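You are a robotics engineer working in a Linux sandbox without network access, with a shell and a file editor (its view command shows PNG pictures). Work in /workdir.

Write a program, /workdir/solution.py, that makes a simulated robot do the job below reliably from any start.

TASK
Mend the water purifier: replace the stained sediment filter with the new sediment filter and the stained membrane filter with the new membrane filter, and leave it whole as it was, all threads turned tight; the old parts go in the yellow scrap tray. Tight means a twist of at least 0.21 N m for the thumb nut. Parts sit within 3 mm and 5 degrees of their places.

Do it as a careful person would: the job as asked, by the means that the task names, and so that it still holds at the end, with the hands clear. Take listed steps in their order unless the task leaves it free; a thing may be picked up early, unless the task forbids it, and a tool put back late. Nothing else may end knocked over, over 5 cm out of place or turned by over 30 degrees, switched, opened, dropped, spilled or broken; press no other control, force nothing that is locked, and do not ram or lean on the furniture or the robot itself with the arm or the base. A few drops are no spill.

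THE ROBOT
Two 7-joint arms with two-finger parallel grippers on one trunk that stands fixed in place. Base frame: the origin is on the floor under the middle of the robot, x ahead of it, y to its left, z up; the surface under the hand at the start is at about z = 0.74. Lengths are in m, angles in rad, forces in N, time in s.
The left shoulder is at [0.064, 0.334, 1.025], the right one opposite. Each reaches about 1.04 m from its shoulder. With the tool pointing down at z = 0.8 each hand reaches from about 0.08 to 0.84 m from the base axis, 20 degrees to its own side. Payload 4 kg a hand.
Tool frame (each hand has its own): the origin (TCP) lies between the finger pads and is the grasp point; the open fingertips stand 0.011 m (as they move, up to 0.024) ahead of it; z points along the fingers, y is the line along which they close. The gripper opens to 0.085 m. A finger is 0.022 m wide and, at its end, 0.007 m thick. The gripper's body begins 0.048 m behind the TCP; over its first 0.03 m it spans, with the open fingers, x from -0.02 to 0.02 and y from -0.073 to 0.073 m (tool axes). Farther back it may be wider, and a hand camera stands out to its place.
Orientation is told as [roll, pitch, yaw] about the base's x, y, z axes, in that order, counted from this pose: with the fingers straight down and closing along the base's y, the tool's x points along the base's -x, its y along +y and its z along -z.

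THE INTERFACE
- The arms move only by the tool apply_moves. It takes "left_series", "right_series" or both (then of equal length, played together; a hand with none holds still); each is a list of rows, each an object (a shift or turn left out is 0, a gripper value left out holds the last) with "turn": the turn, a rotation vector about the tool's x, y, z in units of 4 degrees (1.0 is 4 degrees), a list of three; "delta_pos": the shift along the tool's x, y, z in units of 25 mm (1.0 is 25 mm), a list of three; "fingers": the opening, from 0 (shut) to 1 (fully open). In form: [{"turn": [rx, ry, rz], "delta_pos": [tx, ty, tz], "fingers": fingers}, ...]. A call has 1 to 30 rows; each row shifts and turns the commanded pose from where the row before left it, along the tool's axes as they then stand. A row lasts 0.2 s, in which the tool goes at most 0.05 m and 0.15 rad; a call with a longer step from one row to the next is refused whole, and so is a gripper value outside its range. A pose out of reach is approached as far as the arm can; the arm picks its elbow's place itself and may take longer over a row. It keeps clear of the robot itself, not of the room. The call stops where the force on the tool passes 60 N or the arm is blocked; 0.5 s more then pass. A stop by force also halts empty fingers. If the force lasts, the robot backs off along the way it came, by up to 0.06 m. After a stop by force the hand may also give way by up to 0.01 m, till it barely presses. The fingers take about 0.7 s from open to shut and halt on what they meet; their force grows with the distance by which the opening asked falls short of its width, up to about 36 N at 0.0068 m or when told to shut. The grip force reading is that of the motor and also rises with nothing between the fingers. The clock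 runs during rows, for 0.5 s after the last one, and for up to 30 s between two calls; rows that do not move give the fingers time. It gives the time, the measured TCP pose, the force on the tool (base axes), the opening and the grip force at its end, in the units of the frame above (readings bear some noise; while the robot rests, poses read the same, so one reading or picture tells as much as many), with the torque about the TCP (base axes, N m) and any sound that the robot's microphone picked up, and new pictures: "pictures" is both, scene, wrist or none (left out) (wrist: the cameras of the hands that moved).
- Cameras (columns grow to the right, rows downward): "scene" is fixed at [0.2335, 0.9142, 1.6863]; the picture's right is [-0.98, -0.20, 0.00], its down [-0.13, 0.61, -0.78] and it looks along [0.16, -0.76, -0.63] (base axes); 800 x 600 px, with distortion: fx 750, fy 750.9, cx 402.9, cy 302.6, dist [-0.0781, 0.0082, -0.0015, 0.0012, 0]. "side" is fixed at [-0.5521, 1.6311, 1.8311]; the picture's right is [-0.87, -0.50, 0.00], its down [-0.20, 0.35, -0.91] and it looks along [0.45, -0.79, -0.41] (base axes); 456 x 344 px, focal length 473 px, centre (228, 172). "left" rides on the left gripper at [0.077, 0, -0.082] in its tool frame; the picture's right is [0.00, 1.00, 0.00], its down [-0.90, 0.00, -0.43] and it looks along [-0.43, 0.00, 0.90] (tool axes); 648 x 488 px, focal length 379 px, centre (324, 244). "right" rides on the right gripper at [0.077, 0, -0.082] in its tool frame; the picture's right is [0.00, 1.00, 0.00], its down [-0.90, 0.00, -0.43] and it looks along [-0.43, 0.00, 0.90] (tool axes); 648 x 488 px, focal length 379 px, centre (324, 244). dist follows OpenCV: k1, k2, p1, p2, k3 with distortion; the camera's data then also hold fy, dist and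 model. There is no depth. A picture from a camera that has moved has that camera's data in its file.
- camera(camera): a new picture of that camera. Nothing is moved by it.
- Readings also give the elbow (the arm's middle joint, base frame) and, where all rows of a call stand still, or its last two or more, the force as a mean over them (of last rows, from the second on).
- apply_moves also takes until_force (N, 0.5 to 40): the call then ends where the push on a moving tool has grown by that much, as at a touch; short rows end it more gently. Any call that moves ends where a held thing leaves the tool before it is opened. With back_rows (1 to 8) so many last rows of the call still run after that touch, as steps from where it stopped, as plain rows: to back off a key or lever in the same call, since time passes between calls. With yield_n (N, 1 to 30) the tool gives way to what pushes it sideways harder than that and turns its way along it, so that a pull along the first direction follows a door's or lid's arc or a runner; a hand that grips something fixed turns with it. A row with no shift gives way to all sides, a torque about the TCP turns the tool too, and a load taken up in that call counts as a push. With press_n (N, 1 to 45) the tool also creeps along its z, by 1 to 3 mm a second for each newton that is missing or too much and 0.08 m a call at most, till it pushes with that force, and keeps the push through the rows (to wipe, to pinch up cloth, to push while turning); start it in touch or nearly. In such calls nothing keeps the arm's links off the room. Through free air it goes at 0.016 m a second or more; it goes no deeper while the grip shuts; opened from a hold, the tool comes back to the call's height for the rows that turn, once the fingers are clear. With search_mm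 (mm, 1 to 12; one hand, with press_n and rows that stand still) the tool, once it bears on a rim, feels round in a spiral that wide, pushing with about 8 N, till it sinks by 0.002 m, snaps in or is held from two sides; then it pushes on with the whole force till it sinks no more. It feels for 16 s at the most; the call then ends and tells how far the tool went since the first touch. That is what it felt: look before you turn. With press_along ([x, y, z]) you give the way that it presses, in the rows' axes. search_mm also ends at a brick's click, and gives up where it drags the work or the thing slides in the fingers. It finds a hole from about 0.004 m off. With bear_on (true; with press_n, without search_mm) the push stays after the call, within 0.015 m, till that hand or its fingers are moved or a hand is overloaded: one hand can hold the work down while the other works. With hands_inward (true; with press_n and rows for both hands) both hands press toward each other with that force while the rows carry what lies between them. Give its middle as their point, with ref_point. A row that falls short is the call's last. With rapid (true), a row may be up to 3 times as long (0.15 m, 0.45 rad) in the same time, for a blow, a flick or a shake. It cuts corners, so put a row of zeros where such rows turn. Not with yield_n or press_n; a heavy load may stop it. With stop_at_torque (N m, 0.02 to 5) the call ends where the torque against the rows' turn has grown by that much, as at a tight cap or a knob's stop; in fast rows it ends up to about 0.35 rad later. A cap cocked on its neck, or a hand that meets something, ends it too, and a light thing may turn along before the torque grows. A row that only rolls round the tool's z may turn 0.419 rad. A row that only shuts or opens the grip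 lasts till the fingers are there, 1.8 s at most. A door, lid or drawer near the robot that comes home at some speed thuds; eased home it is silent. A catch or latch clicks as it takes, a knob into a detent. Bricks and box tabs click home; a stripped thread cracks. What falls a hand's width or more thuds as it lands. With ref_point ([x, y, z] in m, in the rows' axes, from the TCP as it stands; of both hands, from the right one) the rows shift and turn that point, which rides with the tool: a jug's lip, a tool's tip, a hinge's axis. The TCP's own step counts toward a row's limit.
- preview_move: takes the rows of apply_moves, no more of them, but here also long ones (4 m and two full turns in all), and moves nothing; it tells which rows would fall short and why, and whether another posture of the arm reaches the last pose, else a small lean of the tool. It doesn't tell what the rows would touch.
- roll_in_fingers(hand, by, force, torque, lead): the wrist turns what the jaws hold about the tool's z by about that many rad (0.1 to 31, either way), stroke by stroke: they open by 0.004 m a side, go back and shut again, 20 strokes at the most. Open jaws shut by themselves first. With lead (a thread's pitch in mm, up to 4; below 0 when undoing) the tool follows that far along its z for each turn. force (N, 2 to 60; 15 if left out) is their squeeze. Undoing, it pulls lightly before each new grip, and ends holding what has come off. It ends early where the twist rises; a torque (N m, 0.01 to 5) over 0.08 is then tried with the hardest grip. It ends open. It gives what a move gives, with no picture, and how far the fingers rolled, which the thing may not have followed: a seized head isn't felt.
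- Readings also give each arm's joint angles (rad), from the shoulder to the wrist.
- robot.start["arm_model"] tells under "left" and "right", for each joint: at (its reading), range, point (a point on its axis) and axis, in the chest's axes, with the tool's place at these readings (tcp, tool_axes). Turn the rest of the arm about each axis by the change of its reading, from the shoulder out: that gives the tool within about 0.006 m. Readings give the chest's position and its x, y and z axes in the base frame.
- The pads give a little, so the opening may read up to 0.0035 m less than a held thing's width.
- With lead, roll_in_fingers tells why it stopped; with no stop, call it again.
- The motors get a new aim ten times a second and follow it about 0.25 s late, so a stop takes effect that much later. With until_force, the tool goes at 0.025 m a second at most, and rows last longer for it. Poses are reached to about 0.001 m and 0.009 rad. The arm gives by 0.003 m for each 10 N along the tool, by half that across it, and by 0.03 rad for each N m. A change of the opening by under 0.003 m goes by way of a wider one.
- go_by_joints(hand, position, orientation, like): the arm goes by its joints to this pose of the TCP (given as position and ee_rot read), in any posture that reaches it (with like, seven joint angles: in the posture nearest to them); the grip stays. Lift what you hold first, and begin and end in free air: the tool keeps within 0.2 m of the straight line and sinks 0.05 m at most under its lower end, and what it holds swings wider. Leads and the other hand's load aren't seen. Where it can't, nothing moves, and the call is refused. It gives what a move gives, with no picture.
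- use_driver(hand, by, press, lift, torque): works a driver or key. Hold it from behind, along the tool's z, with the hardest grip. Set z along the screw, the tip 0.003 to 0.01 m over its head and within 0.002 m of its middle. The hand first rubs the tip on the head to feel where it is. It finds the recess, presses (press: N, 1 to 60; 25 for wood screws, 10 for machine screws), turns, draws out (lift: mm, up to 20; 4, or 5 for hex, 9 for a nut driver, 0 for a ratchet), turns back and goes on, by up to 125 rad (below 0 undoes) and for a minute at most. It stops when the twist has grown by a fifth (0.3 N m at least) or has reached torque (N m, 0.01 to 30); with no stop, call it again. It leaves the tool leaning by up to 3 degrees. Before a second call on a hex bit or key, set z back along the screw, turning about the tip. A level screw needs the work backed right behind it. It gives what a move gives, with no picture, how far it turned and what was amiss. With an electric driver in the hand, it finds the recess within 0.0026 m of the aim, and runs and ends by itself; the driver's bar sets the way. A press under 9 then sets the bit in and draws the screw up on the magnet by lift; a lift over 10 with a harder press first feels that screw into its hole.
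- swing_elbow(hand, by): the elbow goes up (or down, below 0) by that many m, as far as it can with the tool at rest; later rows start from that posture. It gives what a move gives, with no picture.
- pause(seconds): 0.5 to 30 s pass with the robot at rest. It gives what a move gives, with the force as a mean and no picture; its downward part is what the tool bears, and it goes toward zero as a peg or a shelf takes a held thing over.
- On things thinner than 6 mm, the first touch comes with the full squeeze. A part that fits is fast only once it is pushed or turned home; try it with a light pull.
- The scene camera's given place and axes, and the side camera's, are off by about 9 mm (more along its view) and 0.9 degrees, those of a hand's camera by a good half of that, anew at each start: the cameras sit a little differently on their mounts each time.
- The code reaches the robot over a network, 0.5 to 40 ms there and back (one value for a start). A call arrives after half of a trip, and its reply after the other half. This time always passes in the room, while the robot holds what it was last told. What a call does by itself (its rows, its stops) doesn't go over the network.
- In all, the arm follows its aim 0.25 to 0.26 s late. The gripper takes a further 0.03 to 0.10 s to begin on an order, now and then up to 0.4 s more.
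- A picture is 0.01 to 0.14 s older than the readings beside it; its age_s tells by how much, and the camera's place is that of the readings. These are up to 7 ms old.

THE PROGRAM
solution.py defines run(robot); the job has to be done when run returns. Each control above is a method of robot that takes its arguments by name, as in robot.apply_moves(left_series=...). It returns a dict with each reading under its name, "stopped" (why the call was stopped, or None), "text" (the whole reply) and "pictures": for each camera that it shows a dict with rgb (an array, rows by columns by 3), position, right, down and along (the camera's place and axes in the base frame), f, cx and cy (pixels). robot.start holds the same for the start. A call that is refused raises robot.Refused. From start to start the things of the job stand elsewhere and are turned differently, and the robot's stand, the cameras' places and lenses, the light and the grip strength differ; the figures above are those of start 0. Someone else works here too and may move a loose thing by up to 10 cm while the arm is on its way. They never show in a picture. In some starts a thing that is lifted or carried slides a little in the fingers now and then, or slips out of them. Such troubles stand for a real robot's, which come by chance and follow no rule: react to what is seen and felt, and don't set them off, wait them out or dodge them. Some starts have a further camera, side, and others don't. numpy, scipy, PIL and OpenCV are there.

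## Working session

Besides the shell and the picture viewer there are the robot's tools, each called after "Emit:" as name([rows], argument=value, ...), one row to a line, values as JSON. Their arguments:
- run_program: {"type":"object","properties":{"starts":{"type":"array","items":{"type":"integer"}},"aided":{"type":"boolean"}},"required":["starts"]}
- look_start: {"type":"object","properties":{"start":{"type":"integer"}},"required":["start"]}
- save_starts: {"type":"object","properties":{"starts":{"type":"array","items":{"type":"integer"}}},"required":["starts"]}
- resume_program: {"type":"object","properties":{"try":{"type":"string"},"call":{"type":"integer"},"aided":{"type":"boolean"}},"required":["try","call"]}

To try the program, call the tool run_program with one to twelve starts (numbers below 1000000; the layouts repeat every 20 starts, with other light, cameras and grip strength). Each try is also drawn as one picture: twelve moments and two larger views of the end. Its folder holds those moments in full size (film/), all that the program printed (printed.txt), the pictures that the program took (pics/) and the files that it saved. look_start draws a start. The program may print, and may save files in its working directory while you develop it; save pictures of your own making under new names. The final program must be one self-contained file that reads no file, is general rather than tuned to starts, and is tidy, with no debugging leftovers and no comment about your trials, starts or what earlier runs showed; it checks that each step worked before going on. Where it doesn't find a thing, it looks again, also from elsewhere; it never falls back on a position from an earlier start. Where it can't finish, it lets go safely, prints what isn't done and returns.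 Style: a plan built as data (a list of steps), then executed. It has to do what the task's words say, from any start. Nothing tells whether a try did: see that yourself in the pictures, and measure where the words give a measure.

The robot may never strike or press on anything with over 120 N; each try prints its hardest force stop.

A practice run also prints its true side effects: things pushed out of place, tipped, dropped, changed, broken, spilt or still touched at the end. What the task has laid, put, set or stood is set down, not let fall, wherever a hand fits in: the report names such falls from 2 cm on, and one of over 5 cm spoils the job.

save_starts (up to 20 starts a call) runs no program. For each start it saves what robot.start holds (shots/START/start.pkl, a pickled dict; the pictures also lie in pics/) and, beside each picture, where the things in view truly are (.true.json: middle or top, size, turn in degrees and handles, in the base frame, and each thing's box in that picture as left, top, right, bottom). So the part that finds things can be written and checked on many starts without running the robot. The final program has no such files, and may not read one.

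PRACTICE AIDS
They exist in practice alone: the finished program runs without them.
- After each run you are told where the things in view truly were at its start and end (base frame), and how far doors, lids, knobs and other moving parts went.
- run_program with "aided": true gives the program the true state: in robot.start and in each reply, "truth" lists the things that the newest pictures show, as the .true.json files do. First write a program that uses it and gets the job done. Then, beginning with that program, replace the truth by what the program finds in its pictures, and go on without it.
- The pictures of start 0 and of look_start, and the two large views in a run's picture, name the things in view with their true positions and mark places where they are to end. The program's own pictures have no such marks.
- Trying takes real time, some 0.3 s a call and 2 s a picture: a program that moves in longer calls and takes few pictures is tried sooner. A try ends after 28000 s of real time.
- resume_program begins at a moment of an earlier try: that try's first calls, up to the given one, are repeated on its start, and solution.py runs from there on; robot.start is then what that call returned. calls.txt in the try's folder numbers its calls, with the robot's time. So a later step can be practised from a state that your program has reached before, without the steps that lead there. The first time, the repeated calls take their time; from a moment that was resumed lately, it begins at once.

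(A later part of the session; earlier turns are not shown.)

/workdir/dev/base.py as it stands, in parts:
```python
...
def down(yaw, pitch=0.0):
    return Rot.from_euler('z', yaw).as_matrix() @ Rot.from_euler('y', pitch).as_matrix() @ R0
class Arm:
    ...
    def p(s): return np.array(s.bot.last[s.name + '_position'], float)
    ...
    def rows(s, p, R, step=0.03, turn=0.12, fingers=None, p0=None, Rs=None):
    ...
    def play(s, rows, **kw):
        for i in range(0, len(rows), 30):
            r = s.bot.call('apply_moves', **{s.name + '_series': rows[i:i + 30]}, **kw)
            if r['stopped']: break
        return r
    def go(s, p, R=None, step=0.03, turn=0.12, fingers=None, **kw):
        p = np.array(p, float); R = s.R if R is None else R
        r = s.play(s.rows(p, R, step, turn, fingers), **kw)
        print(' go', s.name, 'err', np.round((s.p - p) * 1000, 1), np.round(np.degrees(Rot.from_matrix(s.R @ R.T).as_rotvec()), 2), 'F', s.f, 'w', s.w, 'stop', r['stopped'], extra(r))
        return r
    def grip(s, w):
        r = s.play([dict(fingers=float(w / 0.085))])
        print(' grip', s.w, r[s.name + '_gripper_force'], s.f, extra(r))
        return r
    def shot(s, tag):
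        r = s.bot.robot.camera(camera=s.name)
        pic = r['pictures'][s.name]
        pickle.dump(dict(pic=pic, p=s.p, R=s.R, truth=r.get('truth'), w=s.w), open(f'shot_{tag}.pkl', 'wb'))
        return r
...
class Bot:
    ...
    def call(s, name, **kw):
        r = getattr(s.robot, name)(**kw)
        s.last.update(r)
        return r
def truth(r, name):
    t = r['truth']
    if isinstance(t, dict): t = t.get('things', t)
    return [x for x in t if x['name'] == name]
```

View /tmp/a.png

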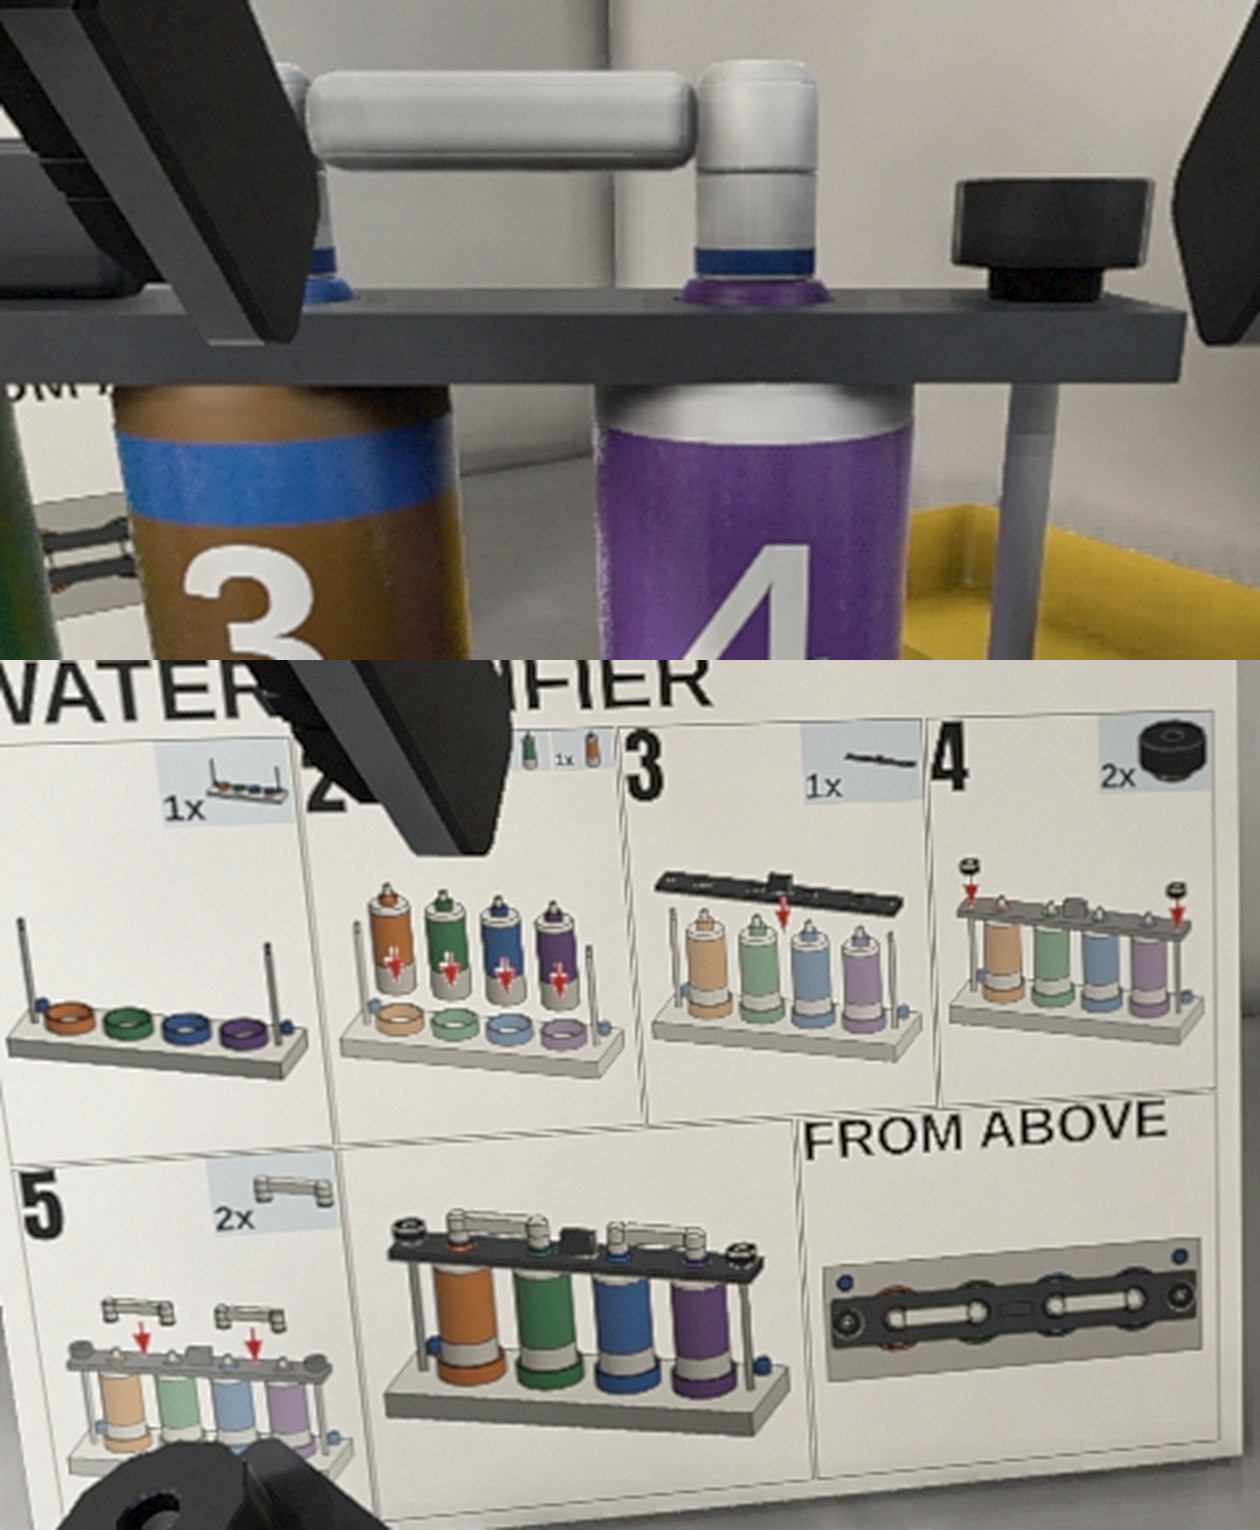

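```bash
cd /workdir; cat > dev/e2.py <<'E'
def run(robot):
    b = Bot(robot)
    base = truth(robot.start, 'purifier base')[0]
    c = np.array(base['centre']); a = np.radians(base['yaw'])
    u = np.array([np.cos(a), np.sin(a), 0]); v = np.array([-u[1], u[0], 0])
    b.left.go([0.35, 0.36, 1.15], down(0.6))
    A = b.right
    def P(x, y, z): return np.array([c[0], c[1], 0]) + u * x + v * y + [0, 0, z]
    def up(p, z): return np.array([p[0], p[1], z])
    R = down(a)
    A.go(P(0.076, 0, 0.99), R, fingers=0.5)
    for i in range(3):
        r = A.play([{}]); print('still', A.p, b.last['right_ee_rot'], r['t'])
    for i in range(4):
        A.go(P(0.076, 0, 0.99), R); print(A.p, b.last['right_ee_rot'])
    for i in range(4):
        A.play([dict(delta_pos=[0.01, 0, 0])]); print('0.25mm', A.p, b.last['right_ee_rot'])
    for k, x in enumerate((0.076, -0.076)):
        A.go(P(x, 0, 0.99), R, fingers=0.5)
        A.go(P(x, 0, 0.938), R, step=0.015); A.go(P(x, 0, 0.938), R)
        A.shot(f'p{k}a')
        A.grip(0)
        for i in range(8):
            A.go(P(x, 0, 0.938 + 0.003 * (i + 1)), R)
        A.go(P(x, 0, 1.0), R); A.shot(f'p{k}b')
        spot = np.array([0.30, -0.30 - 0.06 * k, 0.77])
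        A.go(up(spot, 1.0), down(-np.pi))
        A.go(up(spot, 0.785))
        r = A.go(up(spot, 0.76), until_force=3, step=0.003); print(A.p)
        A.grip(0.04); A.go(up(spot, 0.83)); print(A.shot(f'p{k}c')['truth'])
        A.go(up(spot, 1.0))
    A.go(P(0.16, 0, 0.99), R, fingers=0.5); A.shot('n0')
    A.go(P(0.16, 0, 0.933), R, step=0.015); A.go(P(0.16, 0, 0.933), R)
    A.shot('n1')
    r = b.call('roll_in_fingers', hand='right', by=-6.3, force=30, torque=0.6, lead=-1.25)
    print(r['text'], {k: v for k, v in r.items() if not k.startswith(('left', 'right', 'text', 'truth'))})
    print(truth(A.shot('n2'), 'thumb nut'))
E
cat dev/base.py dev/e2.py > solution.py
```

```text
(no output)
```

Emit:
run_program(starts=[0], aided=true)

```text
start 0: the program ran to its end; ended at 73 s after 64 calls; force stops 0; side effects: wp nut1 is still touched; picture: runs/003_start0/film.png
truly, at the start (base frame, m): purifier base middle [0.449, -0.055, 0.829], turned -128.0 degrees; sediment filter middle [0.43, 0.191, 0.816], turned -139.0 degrees; carbon filter middle [0.473, -0.025, 0.846], turned -128.0 degrees; membrane filter middle [0.532, 0.203, 0.816], turned -15.0 degrees; polishing filter middle [0.379, -0.144, 0.846], turned -128.0 degrees; clamp plate middle [0.449, -0.055, 0.912], turned -128.0 degrees; link pipe middle [0.496, 0.005, 0.923], turned -128.0 degrees; link pipe middle [0.402, -0.115, 0.923], turned -128.0 degrees; thumb nut middle [0.548, 0.071, 0.914], turned -128.0 degrees; thumb nut middle [0.35, -0.181, 0.914], turned -128.0 degrees; stained sediment filter middle [0.52, 0.035, 0.846], turned -128.0 degrees; stained membrane filter middle [0.426, -0.085, 0.846], turned -128.0 degrees; scrap top [0.482, -0.359, 0.744],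 turned -97.0 degrees; yellow scrap tray middle [0.482, -0.359, 0.762], turned -97.0 degrees
truly, at the end (base frame, m): purifier base middle [0.449, -0.054, 0.829], turned -128.0 degrees; sediment filter middle [0.43, 0.191, 0.816], turned -139.0 degrees; carbon filter middle [0.472, -0.025, 0.846], turned -128.0 degrees; membrane filter middle [0.532, 0.203, 0.816], turned -15.0 degrees; polishing filter middle [0.378, -0.144, 0.846], turned -128.0 degrees; clamp plate middle [0.449, -0.054, 0.912], turned -128.0 degrees; link pipe middle [0.301, -0.359, 0.755], turned -180.0 degrees; link pipe middle [0.301, -0.299, 0.755], turned -180.0 degrees; thumb nut middle [0.548, 0.071, 0.914], turned -128.0 degrees; thumb nut middle [0.349, -0.18, 0.915], turned 66.0 degrees; stained sediment filter middle [0.52, 0.035, 0.846], turned -128.0 degrees; stained membrane filter middle [0.425, -0.084, 0.846], turned -128.0 degrees; scrap top [0.482, -0.359, 0.744], turned -97.0 degrees; yellow scrap tray middle [0.482, -0.359, 0.762], turned -97.0 degrees; orange gas can middle [0.41, 0.425, 0.805], turned -90.0 degrees; green battery middle [0.355, 0.36, 0.765], turned -90.0 degrees
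': [0.74, 0.87]}, {'name': 'green battery', 'centre': [0.355, 0.36, 0.765], 'size': [0.014, 0.014, 0.05], 'yaw': -90.0, 'tilt': 0, 'foot_top_z': [0.74, 0.79]}]
 go right err [ 0.4 -1.   0.2] [0.17 0.11 0.05] F [-0.1 -0.4 -0.4] w 0.0402 stop None ["right joints allow a turn about the tool's z of: [3.142, -2.967]"]
 go right err [ 0.4  0.9 -0.2] [-0.14  0.11 -0.23] F [ 0.4  0.2 -0.3] w 0.0423 stop None ["right joints allow a turn about the tool's z of: [3.491, -2.618]"]
 go right err [-0.3 -1.  -0.2] [-0.02  0.16  0.23] F [-0.7 -0.1  0.4] w 0.0423 stop None ["right joints allow a turn about the tool's z of: [3.665, -4.014]"]
 go right err [ 0.4  0.1 -0.2] [ 0.04 -0.32  0.17] F [ 0.1 -0.4  0.3] w 0.0423 stop None ["right joints allow a turn about the tool's z of: [3.665, -4.014]"]
t: 73.4
left_position: [0.3489, 0.3613, 1.1491]
left_ee_rot: [-0.002, -0.002, 0.597]
left_wrist_force: [0.8, 0.0, 0.2]
left_moment: [0.02, 0.02, -0.03]
left_gripper_width: 0.0852
left_gripper_force: 0.1
left_joint angles: [0.286, -0.07, 0.36, 1.592, 0.024, 1.614, 2.618]
left_elbow: [0.0342, 0.3435, 1.4452]
right_position: [0.3488, -0.1793, 0.9341]
right_ee_rot: [-0.017, 0.005, 1.161]
right_wrist_force: [-1.9, 4.4, 0.2]
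right_moment: [0.32, 0.37, -0.02]
right_gripper_width: 0.0298
right_gripper_force: 35.6
right_joint angles: [-0.487, 0.572, -1.403, 2.03, 0.66, 1.105, 3.081]
right_elbow: [0.2516, -0.4439, 1.3812]
the right upper arm leant on something, up to 67 N
chest position: [-0.001, 0.0014, 1.0249]
chest axes: [[1.0, 0.0, 0.0009], [0.0, 1.0, -0.0016], [-0.0009, 0.0016, 1.0]]
hardest press of base, trunk or arm so far: 61 N
stops so far: 1
stopped: the arm was blocked (upper arm on something outside); the commanded pose is now the measured one
fingers rolled: -3.142
strokes: 2 {'stopped': 'the arm was blocked (upper arm on something outside); the commanded pose is now the measured one', 't': 73.4, 'the right upper arm leant on something, up to 67 N': '', 'chest position': [-0.001, 0.0014, 1.0249], 'chest axes': [[1.0, 0.0, 0.0009], [0.0, 1.0, -0.0016], [-0.0009, 0.0016, 1.0]], 'hardest press of base, trunk or arm so far': '61 N', 'stops so far': 1, 'fingers rolled': -3.142, 'strokes': 2, 'pictures': {}}
[{'name': 'thumb nut', 'centre': [0.548, 0.071, 0.914], 'size': [0.03, 0.03, 0.018], 'yaw': -128.0, 'tilt': 0, 'foot_top_z': [0.905, 0.923]}, {'name': 'thumb nut', 'centre': [0.349, -0.18, 0.915], 'size': [0.03, 0.03, 0.018], 'yaw': 66.0, 'tilt': 0, 'foot_top_z': [0.906, 0.924]}]
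```

```bash
cd /workdir; sed 's/\["right joints allow[^]]*\]"//' runs/003_start0/printed.txt | cut -c1-200 | head -62
```

```text
 go left err [-1.   0.  -0.4] [-0.03 -0.16 -0.17] F [ 0.  -0.5 -0.1] w 0.0852 stop None ["left joints allow a turn about the tool's z of: [0.349, -5.585]"]
 go right err [ 0.1  0.5 -0.8] [-0.27 -0.15 -0.28] F [ 0.2 -0.6  0. ] w 0.043 stop None ]
still [ 0.4017 -0.1144  0.9893] [0.005, 0.0, -2.236] 8.0
still [ 0.4018 -0.1144  0.9894] [0.005, 0.0, -2.236] 8.7
still [ 0.4018 -0.1144  0.9893] [0.005, 0.0, -2.236] 9.4
 go right err [ 0.4 -0.  -0.1] [ 0.25  0.32 -0.11] F [ 0.7  0.3 -0.5] w 0.043 stop None ]
[ 0.4026 -0.1149  0.9899] [-0.007, 0.0, -2.236]
 go right err [0.4 0.2 0.5] [-0.09  0.07  0.12] F [0.7 0.7 0.4] w 0.043 stop None ]
[ 0.4026 -0.1147  0.9905] [0.0, -0.002, -2.232]
 go right err [-0.1 -0.   0.2] [-0.09  0.07  0.12] F [-0.9 -0.5  0.1] w 0.043 stop None ]
[ 0.4021 -0.1149  0.9902] [0.0, -0.002, -2.232]
 go right err [-0.5 -0.  -0.8] [-0.09  0.07  0.12] F [-0.1  0.6 -0.3] w 0.043 stop None ]
[ 0.4017 -0.1149  0.9892] [0.0, -0.002, -2.232]
0.25mm [ 0.4018 -0.1149  0.9893] [0.0, -0.002, -2.232]
0.25mm [ 0.4018 -0.1149  0.9893] [0.0, -0.002, -2.232]
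0.25mm [ 0.4018 -0.1149  0.9893] [0.0, -0.002, -2.232]
0.25mm [ 0.4031 -0.1148  0.9893] [0.0, -0.002, -2.232]
 go right err [-0.6 -0.1  0. ] [ 0.05 -0.4  -0.4 ] F [-0.4  0.5  0.3] w 0.043 stop None ]
 go right err [-0.9  0.2  0.2] [-0.09  0.07  0.12] F [ 0.1 -0.4  0.3] w 0.043 stop None ]
 go right err [-0.   0.3 -0.2] [0.   0.   0.12] F [-0.2  0.1 -0.2] w 0.043 stop None ]
 grip 0.0138 35.9 [0.2 0.2 0.3] ]
 go right err [0.1 0.2 0. ] [-0.16 -0.02  0.12] F [ 0.1  0.4 -0.2] w 0.0138 stop None ]
 go right err [0.1 0.2 0.4] [-0.16 -0.02  0.12] F [ 0.3 -0.2 -0.7] w 0.0138 stop None ]
 go right err [-0.1  0.1 -0.5] [-0.16 -0.02 -0.4 ] F [-1.1  0.  -0.3] w 0.0138 stop None ]
 go right err [0.7 0.2 1. ] [0.43 0.18 0.06] F [-0.6 -0.3  0.1] w 0.0138 stop None ]
 go right err [-0.1  0.2 -0.9] [-0.16 -0.02  0.12] F [ 0.2  0.4 -1.2] w 0.0138 stop None ]
 go right err [-0.4 -0.1  0.4] [-0.16 -0.02  0.12] F [ 1.4 -0.9  0.4] w 0.0138 stop None ]
 go right err [ 0.6 -0.4 -0.2] [-0.09  0.07  0.  ] F [ 0.   0.5 -0.1] w 0.0138 stop None ]
 go right err [ 0.2 -0.4  0. ] [ 0.41 -0.32 -0.4 ] F [-0.8 -0.7  0. ] w 0.0138 stop None ]
 go right err [-0.5  0.2 -0.4] [-0.3   0.09  0.29] F [ 0.   0.2 -0.3] w 0.0138 stop None ]
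 go right err [ 0.7 -0.4  0. ] [ 0.11 -0.11 -0.09] F [0.2 0.4 0.1] w 0.0138 stop None ]
 go right err [-0.7  1.  -0.7] [0.   0.11 0.18] F [ 0.3 -0.2  0.4] w 0.0138 stop None ]
 go right err [-0.4  1.1  9.8] [0. 0. 0.] F [-0.7  0.7  0.4] w 0.0138 stop stopped in row 8 (right hand): the force on the tool changed by as much as was asked; the commanded pose now lies on the row'
[ 0.2996 -0.2989  0.7698]
 grip 0.0405 0.1 [ 0.  -0.1 -0.1] ]
 go right err [-0.3 -0.5  0.6] [ 0.   -0.17 -0.  ] F [ 0.1 -0.3 -0.2] w 0.0405 stop None ]
[{'name': 'purifier base', 'centre': [0.449, -0.055, 0.829], 'size': [0.36, 0.11, 0.179], 'yaw': -128.0, 'tilt': 0, 'foot_top_z': [0.74, 0.919]}, {'name': 'sediment filter', 'centre': [0.43, 0.191, 0.
 go right err [ 1.4 -1.5 -0.2] [0. 0. 0.] F [-0.3  0.8  0.2] w 0.0405 stop None ]
 go right err [-0.1  0.2 -2.1] [-0.12  0.31  0.  ] F [ 0.4 -0.2 -0.8] w 0.0423 stop None ]
 go right err [ 0.7 -0.5  0.2] [-0.03  0.24 -0.11] F [ 0.6  0.6 -0.2] w 0.0423 stop None ]
 go right err [0.4 0.7 0.2] [ 0.06 -0.2  -0.11] F [0.3 0.3 0.7] w 0.0423 stop None ]
 grip 0.0133 36.5 [ 0.1 -0.3  0.8] ]
 go right err [-0.1  0.3  0.2] [ 0.06 -0.2  -0.17] F [-0.3 -0.6  0. ] w 0.0133 stop None ]
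 go right err [0.6 0.  0.2] [0.02 0.21 0.29] F [0.7 0.  0. ] w 0.0133 stop None ]
 go right err [-0.2 -0.2  0. ] [ 0.15 -0.27 -0.11] F [ 1.9 -0.3  1.2] w 0.0133 stop None ]
 go right err [-0.3 -0.1 -0.9] [ 0.06 -0.2  -0.11] F [ 3.2  0.7 -0.8] w 0.0133 stop None ]
 go right err [-0.6 -0.1  0.2] [ 0.04  0.33 -0.06] F [ 0.   1.  -0.6] w 0.0133 stop None ]
 go right err [0.4 0.2 0.1] [-0.39  0.16  0.29] F [-1.5  0.3 -0.2] w 0.0133 stop None ]
 go right err [ 0.4 -0.3  0.3] [-0.09 -0.3   0.06] F [-1.5  0.2 -1. ] w 0.0133 stop None ]
 go right err [-0.5  0.4 -0.8] [-0.    0.37 -0.29] F [-1.3 -1.4 -0.1] w 0.0133 stop None ]
 go right err [-0.2 -0.2  0.2] [ 0.09 -0.07  0.17] F [-0.7 -0.4 -0.1] w 0.0133 stop None ]
 go right err [-0.7  0.6 -0.9] [-0.11 -0.11  0.09] F [0.1 0.  0.4] w 0.0133 stop None ]
 go right err [-0.1 -0.2 -0.9] [0. 0. 0.] F [-0.4  0.3  0.5] w 0.0133 stop None ]
 go right err [ 0.5  1.  10.7] [0. 0. 0.] F [-0.3 -0.3  0.4] w 0.0133 stop stopped in row 7 (right hand): the force on the tool changed by as much as was asked; the commanded pose now lies on the row'
[ 0.3005 -0.359   0.7707]
 grip 0.0402 0.0 [-0.3  0.6  0.4] ]
 go right err [ 0.1 -0.7  0. ] [ 0.11 -0.11 -0.11] F [0.4 0.7 0.2] w 0.0402 stop None ]
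[{'name': 'purifier base', 'centre': [0.449, -0.055, 0.829], 'size': [0.36, 0.11, 0.179], 'yaw': -128.0, 'tilt': 0, 'foot_top_z': [0.74, 0.919]}, {'name': 'sediment filter', 'centre': [0.43, 0.191, 0.
 go right err [ 0.4 -1.   0.2] [0.17 0.11 0.05] F [-0.1 -0.4 -0.4] w 0.0402 stop None ]
 go right err [ 0.4  0.9 -0.2] [-0.14  0.11 -0.23] F [ 0.4  0.2 -0.3] w 0.0423 stop None ]
 go right err [-0.3 -1.  -0.2] [-0.02  0.16  0.23] F [-0.7 -0.1  0.4] w 0.0423 stop None ]
 go right err [ 0.4  0.1 -0.2] [ 0.04 -0.32  0.17] F [ 0.1 -0.4  0.3] w 0.0423 stop None ]
```

View /workdir/runs/003_start0/film.png

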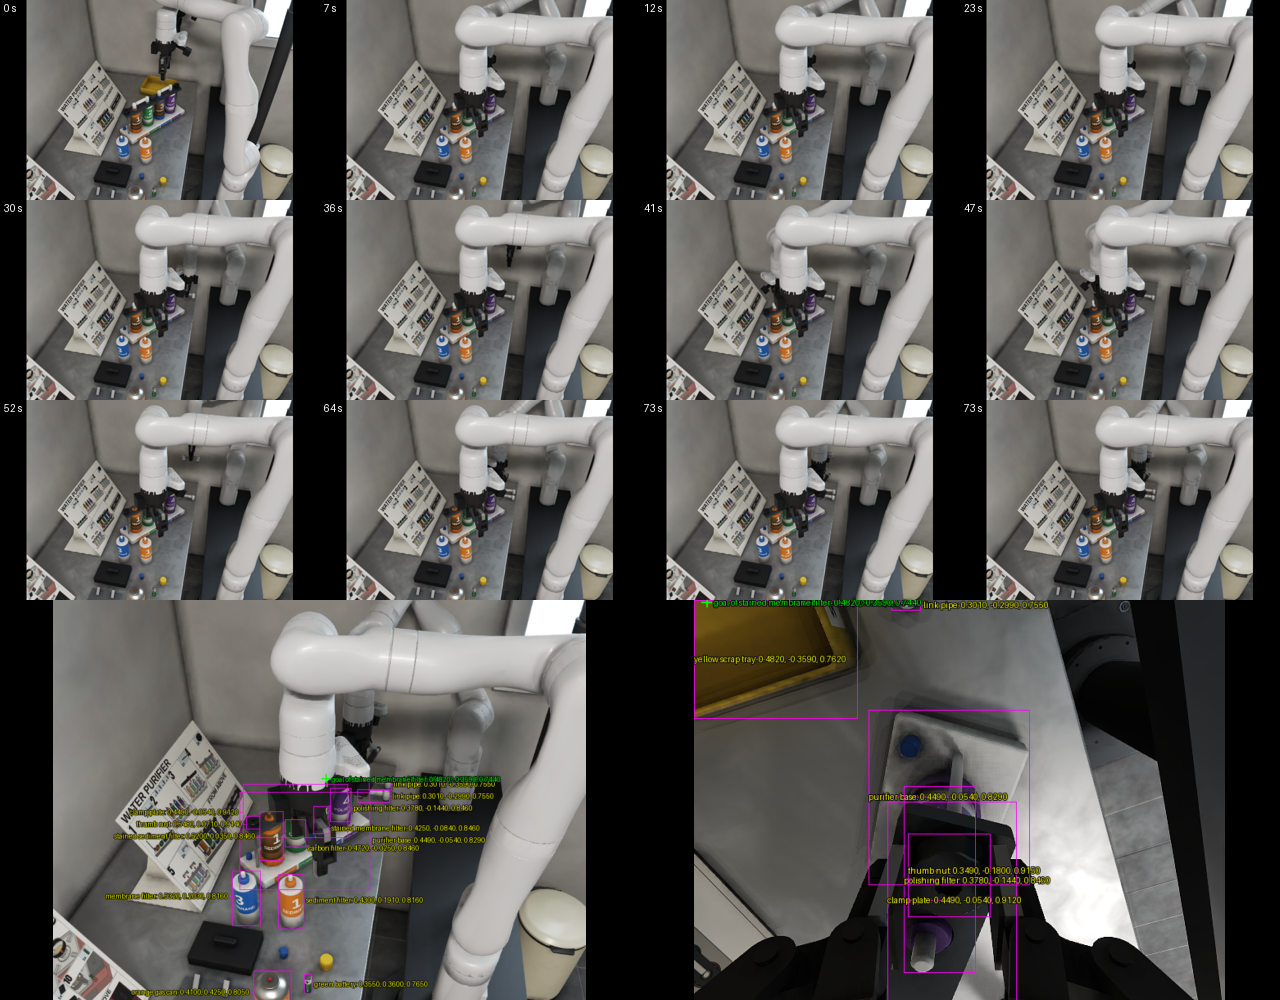

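```bash
cd /workdir; cat > dev/e3.py <<'E'
def run(robot):
    b = Bot(robot); A = b.right
    pc, Rc = A.p, A.R
    def go(p, R, still=0, **kw):
        nonlocal pc, Rc
        r = A.play(A.rows(np.array(p), R, p0=pc, Rs=Rc) + [{}] * still, **kw); pc, Rc = np.array(p), R
        print(np.round(pc * 1000, 1), 'err', np.round((A.p - pc) * 1000, 1), np.round(Rot.from_matrix(A.R @ Rc.T).as_rotvec() * 1000, 1), b.last['right_joint angles'])
    R = down(-1.3)
    go([0.42, -0.15, 1.05], R)
    for k in range(3):
        for i in range(9):
            go(pc + np.eye(3)[k] * 0.0003, R)
    for i in range(8):
        go(pc, down(-1.3 + 0.002 * i))
    for i in range(8):
        go(pc, down(-1.3, 0.002 * i))
    rng = np.random.default_rng(0)
    for i in range(8):
        go(np.array([0.42, -0.15, 1.05]) + rng.uniform(-0.05, 0.05, 3), down(-1.3 + rng.uniform(-.5, .5)))
        go(pc, Rc, still=3)
E
cat dev/base.py dev/e3.py > solution.py
```

```text
(no output)
```

Emit:
run_program(starts=[0])

```text
start 0: the program ran to its end; ended at 56 s after 60 calls; force stops 0; side effects: none; picture: runs/004_start0/film.png
truly, at the start (base frame, m): purifier base middle [0.449, -0.055, 0.829], turned -128.0 degrees; sediment filter middle [0.43, 0.191, 0.816], turned -139.0 degrees; carbon filter middle [0.473, -0.025, 0.846], turned -128.0 degrees; membrane filter middle [0.532, 0.203, 0.816], turned -15.0 degrees; polishing filter middle [0.379, -0.144, 0.846], turned -128.0 degrees; clamp plate middle [0.449, -0.055, 0.912], turned -128.0 degrees; link pipe middle [0.496, 0.005, 0.923], turned -128.0 degrees; link pipe middle [0.402, -0.115, 0.923], turned -128.0 degrees; thumb nut middle [0.548, 0.071, 0.914], turned -128.0 degrees; thumb nut middle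 [0.35, -0.181, 0.914], turned -128.0 degrees; stained sediment filter middle [0.52, 0.035, 0.846], turned -128.0 degrees; stained membrane filter middle [0.426, -0.085, 0.846], turned -128.0 degrees; scrap top [0.482, -0.359, 0.744], turned -97.0 degrees; yellow scrap tray middle [0.482, -0.359, 0.762], turned -97.0 degrees
truly, at the end (base frame, m): purifier base middle [0.449, -0.055, 0.829], turned -128.0 degrees; sediment filter middle [0.43, 0.191, 0.816], turned -139.0 degrees; carbon filter middle [0.473, -0.025, 0.846], turned -128.0 degrees; membrane filter middle [0.532, 0.203, 0.816], turned -15.0 degrees; polishing filter middle [0.379, -0.144, 0.846], turned -128.0 degrees; clamp plate middle [0.449, -0.055, 0.912], turned -128.0 degrees; link pipe middle [0.496, 0.005, 0.923], turned -128.0 degrees; link pipe middle [0.402, -0.115, 0.923], turned -128.0 degrees; thumb nut middle [0.548, 0.071, 0.914], turned -128.0 degrees; thumb nut middle [0.35, -0.181, 0.914], turned -128.0 degrees; stained sediment filter middle [0.52, 0.035, 0.846], turned -128.0 degrees; stained membrane filter middle [0.426, -0.085, 0.846], turned -128.0 degrees; scrap top [0.482, -0.359, 0.744], turned -97.0 degrees; yellow scrap tray middle [0.482, -0.359, 0.762], turned -97.0 degrees; purifier leaflet middle [0.742, 0.008, 0.873], turned -89.0 degrees
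0.4 1. ] [-4.9  2.8  0. ] [0.323, 0.251, -0.185, 1.548, 0.047, 1.351, 1.328]
[ 422.7 -147.3 1052.7] err [0.3 0.4 0.9] [-6.9  2.2  0. ] [0.323, 0.251, -0.185, 1.548, 0.047, 1.351, 1.328]
[ 422.7 -147.3 1052.7] err [ 0.2 -0.2  0.1] [0.2 3.2 0. ] [0.314, 0.25, -0.185, 1.552, 0.038, 1.346, 1.339]
[ 422.7 -147.3 1052.7] err [ 0.2 -0.2  0.2] [-1.8  2.6  0. ] [0.314, 0.25, -0.185, 1.552, 0.038, 1.346, 1.339]
[ 422.7 -147.3 1052.7] err [ 0.2 -0.2  0.1] [-3.7  2.1  0. ] [0.314, 0.25, -0.185, 1.552, 0.038, 1.346, 1.339]
[ 422.7 -147.3 1052.7] err [ 0.2 -0.1  0.2] [-5.6  1.6  0. ] [0.314, 0.25, -0.185, 1.552, 0.038, 1.346, 1.339]
[ 422.7 -147.3 1052.7] err [0.1 0.1 0.1] [1.4 2.5 0. ] [0.309, 0.248, -0.185, 1.553, 0.03, 1.342, 1.347]
[ 433.7 -173.  1004.1] err [-0.3  0.3 -0.2] [ 1.1  4.9 -1.5] [0.321, 0.279, -0.094, 1.672, 0.024, 1.197, 0.937]
[ 433.7 -173.  1004.1] err [-0.3  0.3  0.1] [ 1.1  4.9 -0.5] [0.321, 0.279, -0.094, 1.67, 0.024, 1.197, 0.939]
[ 451.3 -108.7 1060.7] err [0.3 0.1 0.1] [ 1.  -1.8  0.5] [0.339, 0.353, -0.253, 1.391, 0.087, 1.408, 1.48]
[ 451.3 -108.7 1060.7] err [ 0.1 -0.3  0. ] [ 1.8 -1.3 -2.5] [0.339, 0.351, -0.253, 1.393, 0.087, 1.407, 1.478]
[ 424.4 -106.5 1081.6] err [-0.5 -0.  -0.4] [ 1.5 -2.4 -0.7] [0.445, 0.281, -0.143, 1.417, 0.04, 1.443, 0.757]
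[ 424.4 -106.5 1081.6] err [-0.3 -0.2 -0.4] [ 1.5 -2.4  1.3] [0.443, 0.281, -0.143, 1.417, 0.04, 1.443, 0.761]
[ 455.7 -196.6 1073. ] err [-0.5 -1.6  0.3] [ 5.  -0.3  1.3] [0.23, 0.258, -0.113, 1.471, 0.024, 1.41, 1.175]
[ 455.7 -196.6 1073. ] err [-0.4 -1.1  0. ] [ 2.9 -1.2 -0.7] [0.234, 0.258, -0.113, 1.471, 0.028, 1.41, 1.169]
[ 456.3 -145.9 1030. ] err [-0.5 -1.1 -0.2] [-2.3  1.6 -2.7] [0.3, 0.333, -0.185, 1.513, 0.065, 1.302, 1.271]
[ 456.3 -145.9 1030. ] err [-0.4 -1.4  0.3] [ 0.   0.  -4.7] [0.298, 0.332, -0.183, 1.515, 0.063, 1.3, 1.271]
[ 372.8 -187.6 1067.1] err [-0.1 -1.  -0.2] [ 0.2 -5.4  2.8] [0.218, 0.091, -0.225, 1.7, 0.023, 1.349, 1.543]
[ 372.8 -187.6 1067.1] err [-0.3 -0.7  0.1] [-1.  -2.6  0.8] [0.22, 0.093, -0.225, 1.696, 0.023, 1.353, 1.541]
[ 431.5 -161.6 1099.7] err [0.5 0.4 0.5] [ 2.8 -0.1  0.2] [0.223, 0.241, -0.262, 1.415, 0.059, 1.492, 1.841]
[ 431.5 -161.6 1099.7] err [0.2 0.1 0.3] [ 2.  -2.2 -0.8] [0.223, 0.239, -0.262, 1.419, 0.061, 1.489, 1.838]
[ 438.6 -135.  1068.8] err [ 0.1  0.1 -0.1] [-1.5 -3.3 -2.9] [0.372, 0.283, -0.14, 1.452, 0.042, 1.407, 1.215]
[ 438.6 -135.  1068.8] err [-0.3  0.2  0.4] [-1.3 -4.3  1.1] [0.372, 0.281, -0.141, 1.454, 0.042, 1.405, 1.218]
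```

```bash
cd /workdir; cat $(ls -d runs/* | tail -1)/printed.txt
```

```text
[ 420. -150. 1050.] err [-0.2  0.8 -0.2] [-3.3  4.3 -2. ] [0.321, 0.246, -0.185, 1.567, 0.047, 1.339, 1.328]
[ 420.3 -150.  1050. ] err [-0.6  0.4 -0.1] [-2.7  2.4 -0. ] [0.319, 0.244, -0.185, 1.569, 0.047, 1.337, 1.332]
[ 420.6 -150.  1050. ] err [-0.9  0.4  0. ] [-2.7  2.4 -0. ] [0.319, 0.244, -0.185, 1.569, 0.047, 1.337, 1.333]
[ 420.9 -150.  1050. ] err [-0.5  0.6  0.4] [-2.7  2.4 -0. ] [0.319, 0.246, -0.185, 1.566, 0.047, 1.339, 1.333]
[ 421.2 -150.  1050. ] err [-0.8  0.6  0.7] [-2.7  2.4 -0. ] [0.319, 0.244, -0.185, 1.566, 0.047, 1.339, 1.333]
[ 421.5 -150.  1050. ] err [ 0.1 -0.4  0.7] [-2.7  2.4 -0. ] [0.318, 0.246, -0.183, 1.564, 0.047, 1.34, 1.335]
[ 421.8 -150.  1050. ] err [-0.2 -0.4  0.7] [-2.7  2.4 -0. ] [0.318, 0.246, -0.183, 1.564, 0.047, 1.34, 1.335]
[ 422.1 -150.  1050. ] err [-0.5 -0.3  0.7] [-2.7  2.4 -0. ] [0.318, 0.246, -0.183, 1.564, 0.047, 1.34, 1.335]
[ 422.4 -150.  1050. ] err [ 0.3 -0.1  0.6] [-2.7  2.4 -0. ] [0.318, 0.25, -0.183, 1.56, 0.047, 1.34, 1.337]
[ 422.7 -150.  1050. ] err [-0.1 -0.1  0.6] [-2.7  2.4 -0. ] [0.318, 0.25, -0.183, 1.56, 0.047, 1.34, 1.337]
[ 422.7 -149.7 1050. ] err [-0.1 -0.4  0.7] [-2.7  2.4 -0. ] [0.318, 0.25, -0.183, 1.56, 0.047, 1.34, 1.337]
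[ 422.7 -149.4 1050. ] err [-0.1 -0.7  0.6] [-2.7  2.4 -0. ] [0.318, 0.25, -0.183, 1.56, 0.047, 1.34, 1.337]
[ 422.7 -149.1 1050. ] err [0.5 0.4 0.6] [-2.7  2.4 -0. ] [0.319, 0.251, -0.183, 1.557, 0.047, 1.342, 1.333]
[ 422.7 -148.8 1050. ] err [ 0.5 -0.1  0.6] [-2.7  2.4 -0. ] [0.319, 0.251, -0.183, 1.557, 0.047, 1.342, 1.333]
[ 422.7 -148.5 1050. ] err [0.2 0.7 0.9] [-2.7  2.4 -0. ] [0.321, 0.251, -0.185, 1.555, 0.047, 1.342, 1.332]
[ 422.7 -148.2 1050. ] err [0.2 0.3 0.7] [-2.7  2.4 -0. ] [0.321, 0.253, -0.185, 1.555, 0.047, 1.342, 1.332]
[ 422.7 -147.9 1050. ] err [0.2 0.  0.7] [-2.7  2.4 -0. ] [0.321, 0.253, -0.185, 1.555, 0.047, 1.342, 1.332]
[ 422.7 -147.6 1050. ] err [0.2 0.8 0.7] [-2.7  2.4 -0. ] [0.323, 0.253, -0.185, 1.555, 0.049, 1.342, 1.328]
[ 422.7 -147.3 1050. ] err [0.2 0.4 0.5] [-2.7  2.4 -0. ] [0.323, 0.253, -0.185, 1.555, 0.049, 1.342, 1.328]
[ 422.7 -147.3 1050.3] err [0.2 0.4 0.2] [-2.7  2.4 -0. ] [0.323, 0.253, -0.185, 1.555, 0.049, 1.342, 1.328]
[ 422.7 -147.3 1050.6] err [0.2 0.4 0. ] [-2.7  2.4 -0. ] [0.323, 0.253, -0.185, 1.555, 0.049, 1.342, 1.328]
[ 422.7 -147.3 1050.9] err [0.2 0.2 0.9] [-2.7  2.4 -0. ] [0.323, 0.253, -0.185, 1.552, 0.047, 1.346, 1.328]
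[ 422.7 -147.3 1051.2] err [0.1 0.2 0.6] [-2.7  2.4 -0. ] [0.323, 0.253, -0.185, 1.553, 0.047, 1.346, 1.328]
[ 422.7 -147.3 1051.5] err [0.1 0.2 0.2] [-2.7  2.4 -0. ] [0.323, 0.253, -0.185, 1.553, 0.047, 1.346, 1.328]
[ 422.7 -147.3 1051.8] err [ 0.1  0.2 -0.1] [-2.7  2.4 -0. ] [0.323, 0.253, -0.185, 1.553, 0.047, 1.346, 1.328]
[ 422.7 -147.3 1052.1] err [0.1 0.5 0.5] [-2.7  2.4 -0. ] [0.323, 0.251, -0.185, 1.55, 0.047, 1.347, 1.328]
[ 422.7 -147.3 1052.4] err [0.1 0.5 0.2] [-2.7  2.4 -0. ] [0.323, 0.251, -0.185, 1.55, 0.047, 1.347, 1.328]
[ 422.7 -147.3 1052.7] err [ 0.1  0.5 -0.2] [-2.7  2.4 -0. ] [0.323, 0.251, -0.185, 1.55, 0.047, 1.347, 1.328]
[ 422.7 -147.3 1052.7] err [ 0.1  0.5 -0.2] [-2.7  2.4 -0. ] [0.323, 0.251, -0.185, 1.55, 0.047, 1.347, 1.328]
[ 422.7 -147.3 1052.7] err [ 0.1  0.5 -0.2] [-2.7  2.4 -2. ] [0.323, 0.251, -0.185, 1.55, 0.047, 1.347, 1.328]
[ 422.7 -147.3 1052.7] err [ 0.1  0.5 -0.2] [-2.7  2.4 -4. ] [0.323, 0.251, -0.185, 1.55, 0.047, 1.347, 1.328]
[ 422.7 -147.3 1052.7] err [ 0.1  0.5 -0.2] [-2.7  2.3 -6. ] [0.323, 0.251, -0.185, 1.55, 0.047, 1.347, 1.328]
[ 422.7 -147.3 1052.7] err [ 0.1  0.5 -0.2] [-2.7  2.3  1. ] [0.321, 0.251, -0.187, 1.55, 0.049, 1.347, 1.337]
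[ 422.7 -147.3 1052.7] err [ 0.1  0.5 -0.2] [-2.8  2.3 -1. ] [0.321, 0.251, -0.187, 1.55, 0.049, 1.347, 1.337]
[ 422.7 -147.3 1052.7] err [ 0.1  0.5 -0.2] [-2.8  2.3 -3. ] [0.321, 0.251, -0.187, 1.55, 0.049, 1.347, 1.337]
[ 422.7 -147.3 1052.7] err [ 0.1  0.5 -0.2] [-2.8  2.3 -5. ] [0.321, 0.251, -0.187, 1.55, 0.049, 1.347, 1.337]
[ 422.7 -147.3 1052.7] err [0.3 0.4 1. ] [-3.   3.3 -0. ] [0.323, 0.251, -0.185, 1.548, 0.047, 1.351, 1.33]
[ 422.7 -147.3 1052.7] err [0.3 0.4 1. ] [-4.9  2.8  0. ] [0.323, 0.251, -0.185, 1.548, 0.047, 1.351, 1.328]
[ 422.7 -147.3 1052.7] err [0.3 0.4 0.9] [-6.9  2.2  0. ] [0.323, 0.251, -0.185, 1.548, 0.047, 1.351, 1.328]
[ 422.7 -147.3 1052.7] err [ 0.2 -0.2  0.1] [0.2 3.2 0. ] [0.314, 0.25, -0.185, 1.552, 0.038, 1.346, 1.339]
[ 422.7 -147.3 1052.7] err [ 0.2 -0.2  0.2] [-1.8  2.6  0. ] [0.314, 0.25, -0.185, 1.552, 0.038, 1.346, 1.339]
[ 422.7 -147.3 1052.7] err [ 0.2 -0.2  0.1] [-3.7  2.1  0. ] [0.314, 0.25, -0.185, 1.552, 0.038, 1.346, 1.339]
[ 422.7 -147.3 1052.7] err [ 0.2 -0.1  0.2] [-5.6  1.6  0. ] [0.314, 0.25, -0.185, 1.552, 0.038, 1.346, 1.339]
[ 422.7 -147.3 1052.7] err [0.1 0.1 0.1] [1.4 2.5 0. ] [0.309, 0.248, -0.185, 1.553, 0.03, 1.342, 1.347]
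[ 433.7 -173.  1004.1] err [-0.3  0.3 -0.2] [ 1.1  4.9 -1.5] [0.321, 0.279, -0.094, 1.672, 0.024, 1.197, 0.937]
[ 433.7 -173.  1004.1] err [-0.3  0.3  0.1] [ 1.1  4.9 -0.5] [0.321, 0.279, -0.094, 1.67, 0.024, 1.197, 0.939]
[ 451.3 -108.7 1060.7] err [0.3 0.1 0.1] [ 1.  -1.8  0.5] [0.339, 0.353, -0.253, 1.391, 0.087, 1.408, 1.48]
[ 451.3 -108.7 1060.7] err [ 0.1 -0.3  0. ] [ 1.8 -1.3 -2.5] [0.339, 0.351, -0.253, 1.393, 0.087, 1.407, 1.478]
[ 424.4 -106.5 1081.6] err [-0.5 -0.  -0.4] [ 1.5 -2.4 -0.7] [0.445, 0.281, -0.143, 1.417, 0.04, 1.443, 0.757]
[ 424.4 -106.5 1081.6] err [-0.3 -0.2 -0.4] [ 1.5 -2.4  1.3] [0.443, 0.281, -0.143, 1.417, 0.04, 1.443, 0.761]
[ 455.7 -196.6 1073. ] err [-0.5 -1.6  0.3] [ 5.  -0.3  1.3] [0.23, 0.258, -0.113, 1.471, 0.024, 1.41, 1.175]
[ 455.7 -196.6 1073. ] err [-0.4 -1.1  0. ] [ 2.9 -1.2 -0.7] [0.234, 0.258, -0.113, 1.471, 0.028, 1.41, 1.169]
[ 456.3 -145.9 1030. ] err [-0.5 -1.1 -0.2] [-2.3  1.6 -2.7] [0.3, 0.333, -0.185, 1.513, 0.065, 1.302, 1.271]
[ 456.3 -145.9 1030. ] err [-0.4 -1.4  0.3] [ 0.   0.  -4.7] [0.298, 0.332, -0.183, 1.515, 0.063, 1.3, 1.271]
[ 372.8 -187.6 1067.1] err [-0.1 -1.  -0.2] [ 0.2 -5.4  2.8] [0.218, 0.091, -0.225, 1.7, 0.023, 1.349, 1.543]
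[ 372.8 -187.6 1067.1] err [-0.3 -0.7  0.1] [-1.  -2.6  0.8] [0.22, 0.093, -0.225, 1.696, 0.023, 1.353, 1.541]
[ 431.5 -161.6 1099.7] err [0.5 0.4 0.5] [ 2.8 -0.1  0.2] [0.223, 0.241, -0.262, 1.415, 0.059, 1.492, 1.841]
[ 431.5 -161.6 1099.7] err [0.2 0.1 0.3] [ 2.  -2.2 -0.8] [0.223, 0.239, -0.262, 1.419, 0.061, 1.489, 1.838]
[ 438.6 -135.  1068.8] err [ 0.1  0.1 -0.1] [-1.5 -3.3 -2.9] [0.372, 0.283, -0.14, 1.452, 0.042, 1.407, 1.215]
[ 438.6 -135.  1068.8] err [-0.3  0.2  0.4] [-1.3 -4.3  1.1] [0.372, 0.281, -0.141, 1.454, 0.042, 1.405, 1.218]
```

```bash
cd /workdir; cat > dev/base.py <<'E'
import numpy as np, cv2, pickle, time
from scipy.spatial.transform import Rotation as Rot
np.set_printoptions(suppress=True, linewidth=200)
R0 = np.diag([-1.0, 1.0, -1.0])
def down(yaw, pitch=0.0):
    return Rot.from_euler('z', yaw).as_matrix() @ Rot.from_euler('y', pitch).as_matrix() @ R0
class Arm:
    def __init__(s, bot, name):
        s.bot, s.name = bot, name
        s.sync()
    def sync(s): s.pc, s.Rc = s.p, s.R
    @property
    def p(s): return np.array(s.bot.last[s.name + '_position'], float)
    @property
    def R(s): return Rot.from_euler('xyz', s.bot.last[s.name + '_ee_rot']).as_matrix() @ R0
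    @property
    def f(s): return np.array(s.bot.last[s.name + '_wrist_force'], float)
    @property
    def w(s): return s.bot.last[s.name + '_gripper_width']
    def st(s):
        L = s.bot.last
        return f"p {np.round(s.p*1000,1)} rot {L[s.name+'_ee_rot']} F {s.f} M {L[s.name+'_moment']} w {s.w} j7 {L[s.name+'_joint angles'][6]} elb {np.round(L[s.name+'_elbow'],2)}"
    def rows(s, p, R, step=0.03, turn=0.12, fingers=None):
        p0, Rs = s.pc, s.Rc
        rv = Rot.from_matrix(Rs.T @ R).as_rotvec()
        n = int(max(1, np.ceil(np.linalg.norm(p - p0) / step), np.ceil(np.linalg.norm(rv) / turn)))
        out = []
        for i in range(n):
            Ri = Rs @ Rot.from_rotvec(rv * i / n).as_matrix()
            r = dict(delta_pos=list(map(float, Ri.T @ (p - p0) / n / 0.025)), turn=list(map(float, rv / n / np.radians(4))))
            if fingers is not None: r['fingers'] = fingers / 0.085
            out.append(r)
        return out
    def play(s, rows, **kw):
        for i in range(0, len(rows), 30):
            r = s.bot.call('apply_moves', **{s.name + '_series': rows[i:i + 30]}, **kw)
            if r['stopped']: break
        return r
    def go(s, p, R=None, step=0.03, turn=0.12, fingers=None, quiet=False, **kw):
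        p = np.array(p, float); R = s.Rc if R is None else R
        r = s.play(s.rows(p, R, step, turn, fingers), **kw)
        s.pc, s.Rc = p, R
        if r['stopped'] or 'press_n' in kw: s.sync()
        if not quiet or extra(r): print(' go', s.st(), extra(r))
        return r
    def q(s, *a, **k): return s.go(*a, quiet=True, **k)
    def press(s, n, rows=3, **kw):
        r = s.play([{}] * rows, press_n=n, **kw); s.sync()
        print(' press', n, s.st(), extra(r)); return r
    def roll(s, by, **kw):
        r = s.bot.call('roll_in_fingers', hand=s.name, by=by, **kw); s.sync()
        print(' roll', by, s.st(), extra(r)); return r
    def grip(s, w):
        r = s.play([dict(fingers=float(w / 0.085))])
        print(' grip', s.w, r[s.name + '_gripper_force'], s.f, extra(r))
        return r
    def shot(s, tag, show=None):
        r = s.bot.robot.camera(camera=s.name)
        pic = r['pictures'][s.name]
        pickle.dump(dict(pic=pic, p=s.p, R=s.R, truth=r.get('truth'), w=s.w), open(f'shot_{tag}.pkl', 'wb'))
        if show: print('  TRUE', [(x['name'], x['centre'], x['yaw'], x['tilt']) for x in r['truth'] if show in x['name']])
        return r
def extra(r):
    return [l for l in r['text'].split('\n') if not l.startswith(('left_', 'right_', 'chest', 't:')) and 'joints allow' not in l]
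class Bot:
    def __init__(s, robot):
        s.robot = robot; s.last = dict(robot.start)
        s.left, s.right = Arm(s, 'left'), Arm(s, 'right')
    def call(s, name, **kw):
        r = getattr(s.robot, name)(**kw)
        s.last.update(r)
        return r
def truth(r, name):
    return [x for x in r['truth'] if x['name'] == name]
c = np.array([0.449, -0.055]); a = np.radians(-128.2)
u = np.array([np.cos(a), np.sin(a), 0]); v = np.array([-u[1], u[0], 0])
def P(x, y, z): return np.array([c[0], c[1], 0]) + u * x + v * y + [0, 0, z]
def up(p, z): return np.array([p[0], p[1], z])
E
cat > dev/e4.py <<'E'
def run(robot):
    b = Bot(robot)
    b.left.q([0.3, 0.40, 1.15], down(0.8))
    A = b.right
    R = down(a)
    for k, x in enumerate((0.076, -0.076)):
        A.q(P(x, 0, 0.99), R, fingers=0.04)
        A.q(P(x, 0, 0.938), R, step=0.015)
        A.grip(0)
        A.q(P(x, 0, 1.0), R, step=0.01)
        spot = np.array([0.28, -0.36 + 0.06 * k, 0.77])
        A.q(up(spot, 1.0), down(-np.pi))
        A.q(up(spot, 0.785))
        r = A.go(up(spot, 0.76), until_force=3, step=0.003)
        A.grip(0.04); A.q(up(spot, 1.0))
    for k, x in enumerate((0.16, -0.16)):
        A.q(P(x, 0, 0.99), down(-3.4), fingers=0.042); A.shot(f'n{k}a')
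        A.go(P(x, 0, 0.933), step=0.015)
        for i in range(5):
            r = A.roll(-6.28, force=30, torque=0.6, lead=-1.25)
            A.shot(f'n{k}b{i}', 'thumb')
            if A.w < 0.032: break
        A.go(up(A.pc, 1.0), step=0.01); A.shot(f'n{k}c', 'thumb')
        spot = np.array([0.27 + 0.02 * k, -0.06 + 0.08 * k, 0.77])
        A.q(up(spot, 1.0), down(-1.57))
        A.q(up(spot, 0.785))
        r = A.go(up(spot, 0.76), until_force=3, step=0.003)
        A.grip(0.045); A.q(up(spot, 0.83)); A.shot(f'n{k}d', 'thumb'); A.q(up(spot, 1.0))
E
cat dev/base.py dev/e4.py > solution.py
```

```text
(no output)
```

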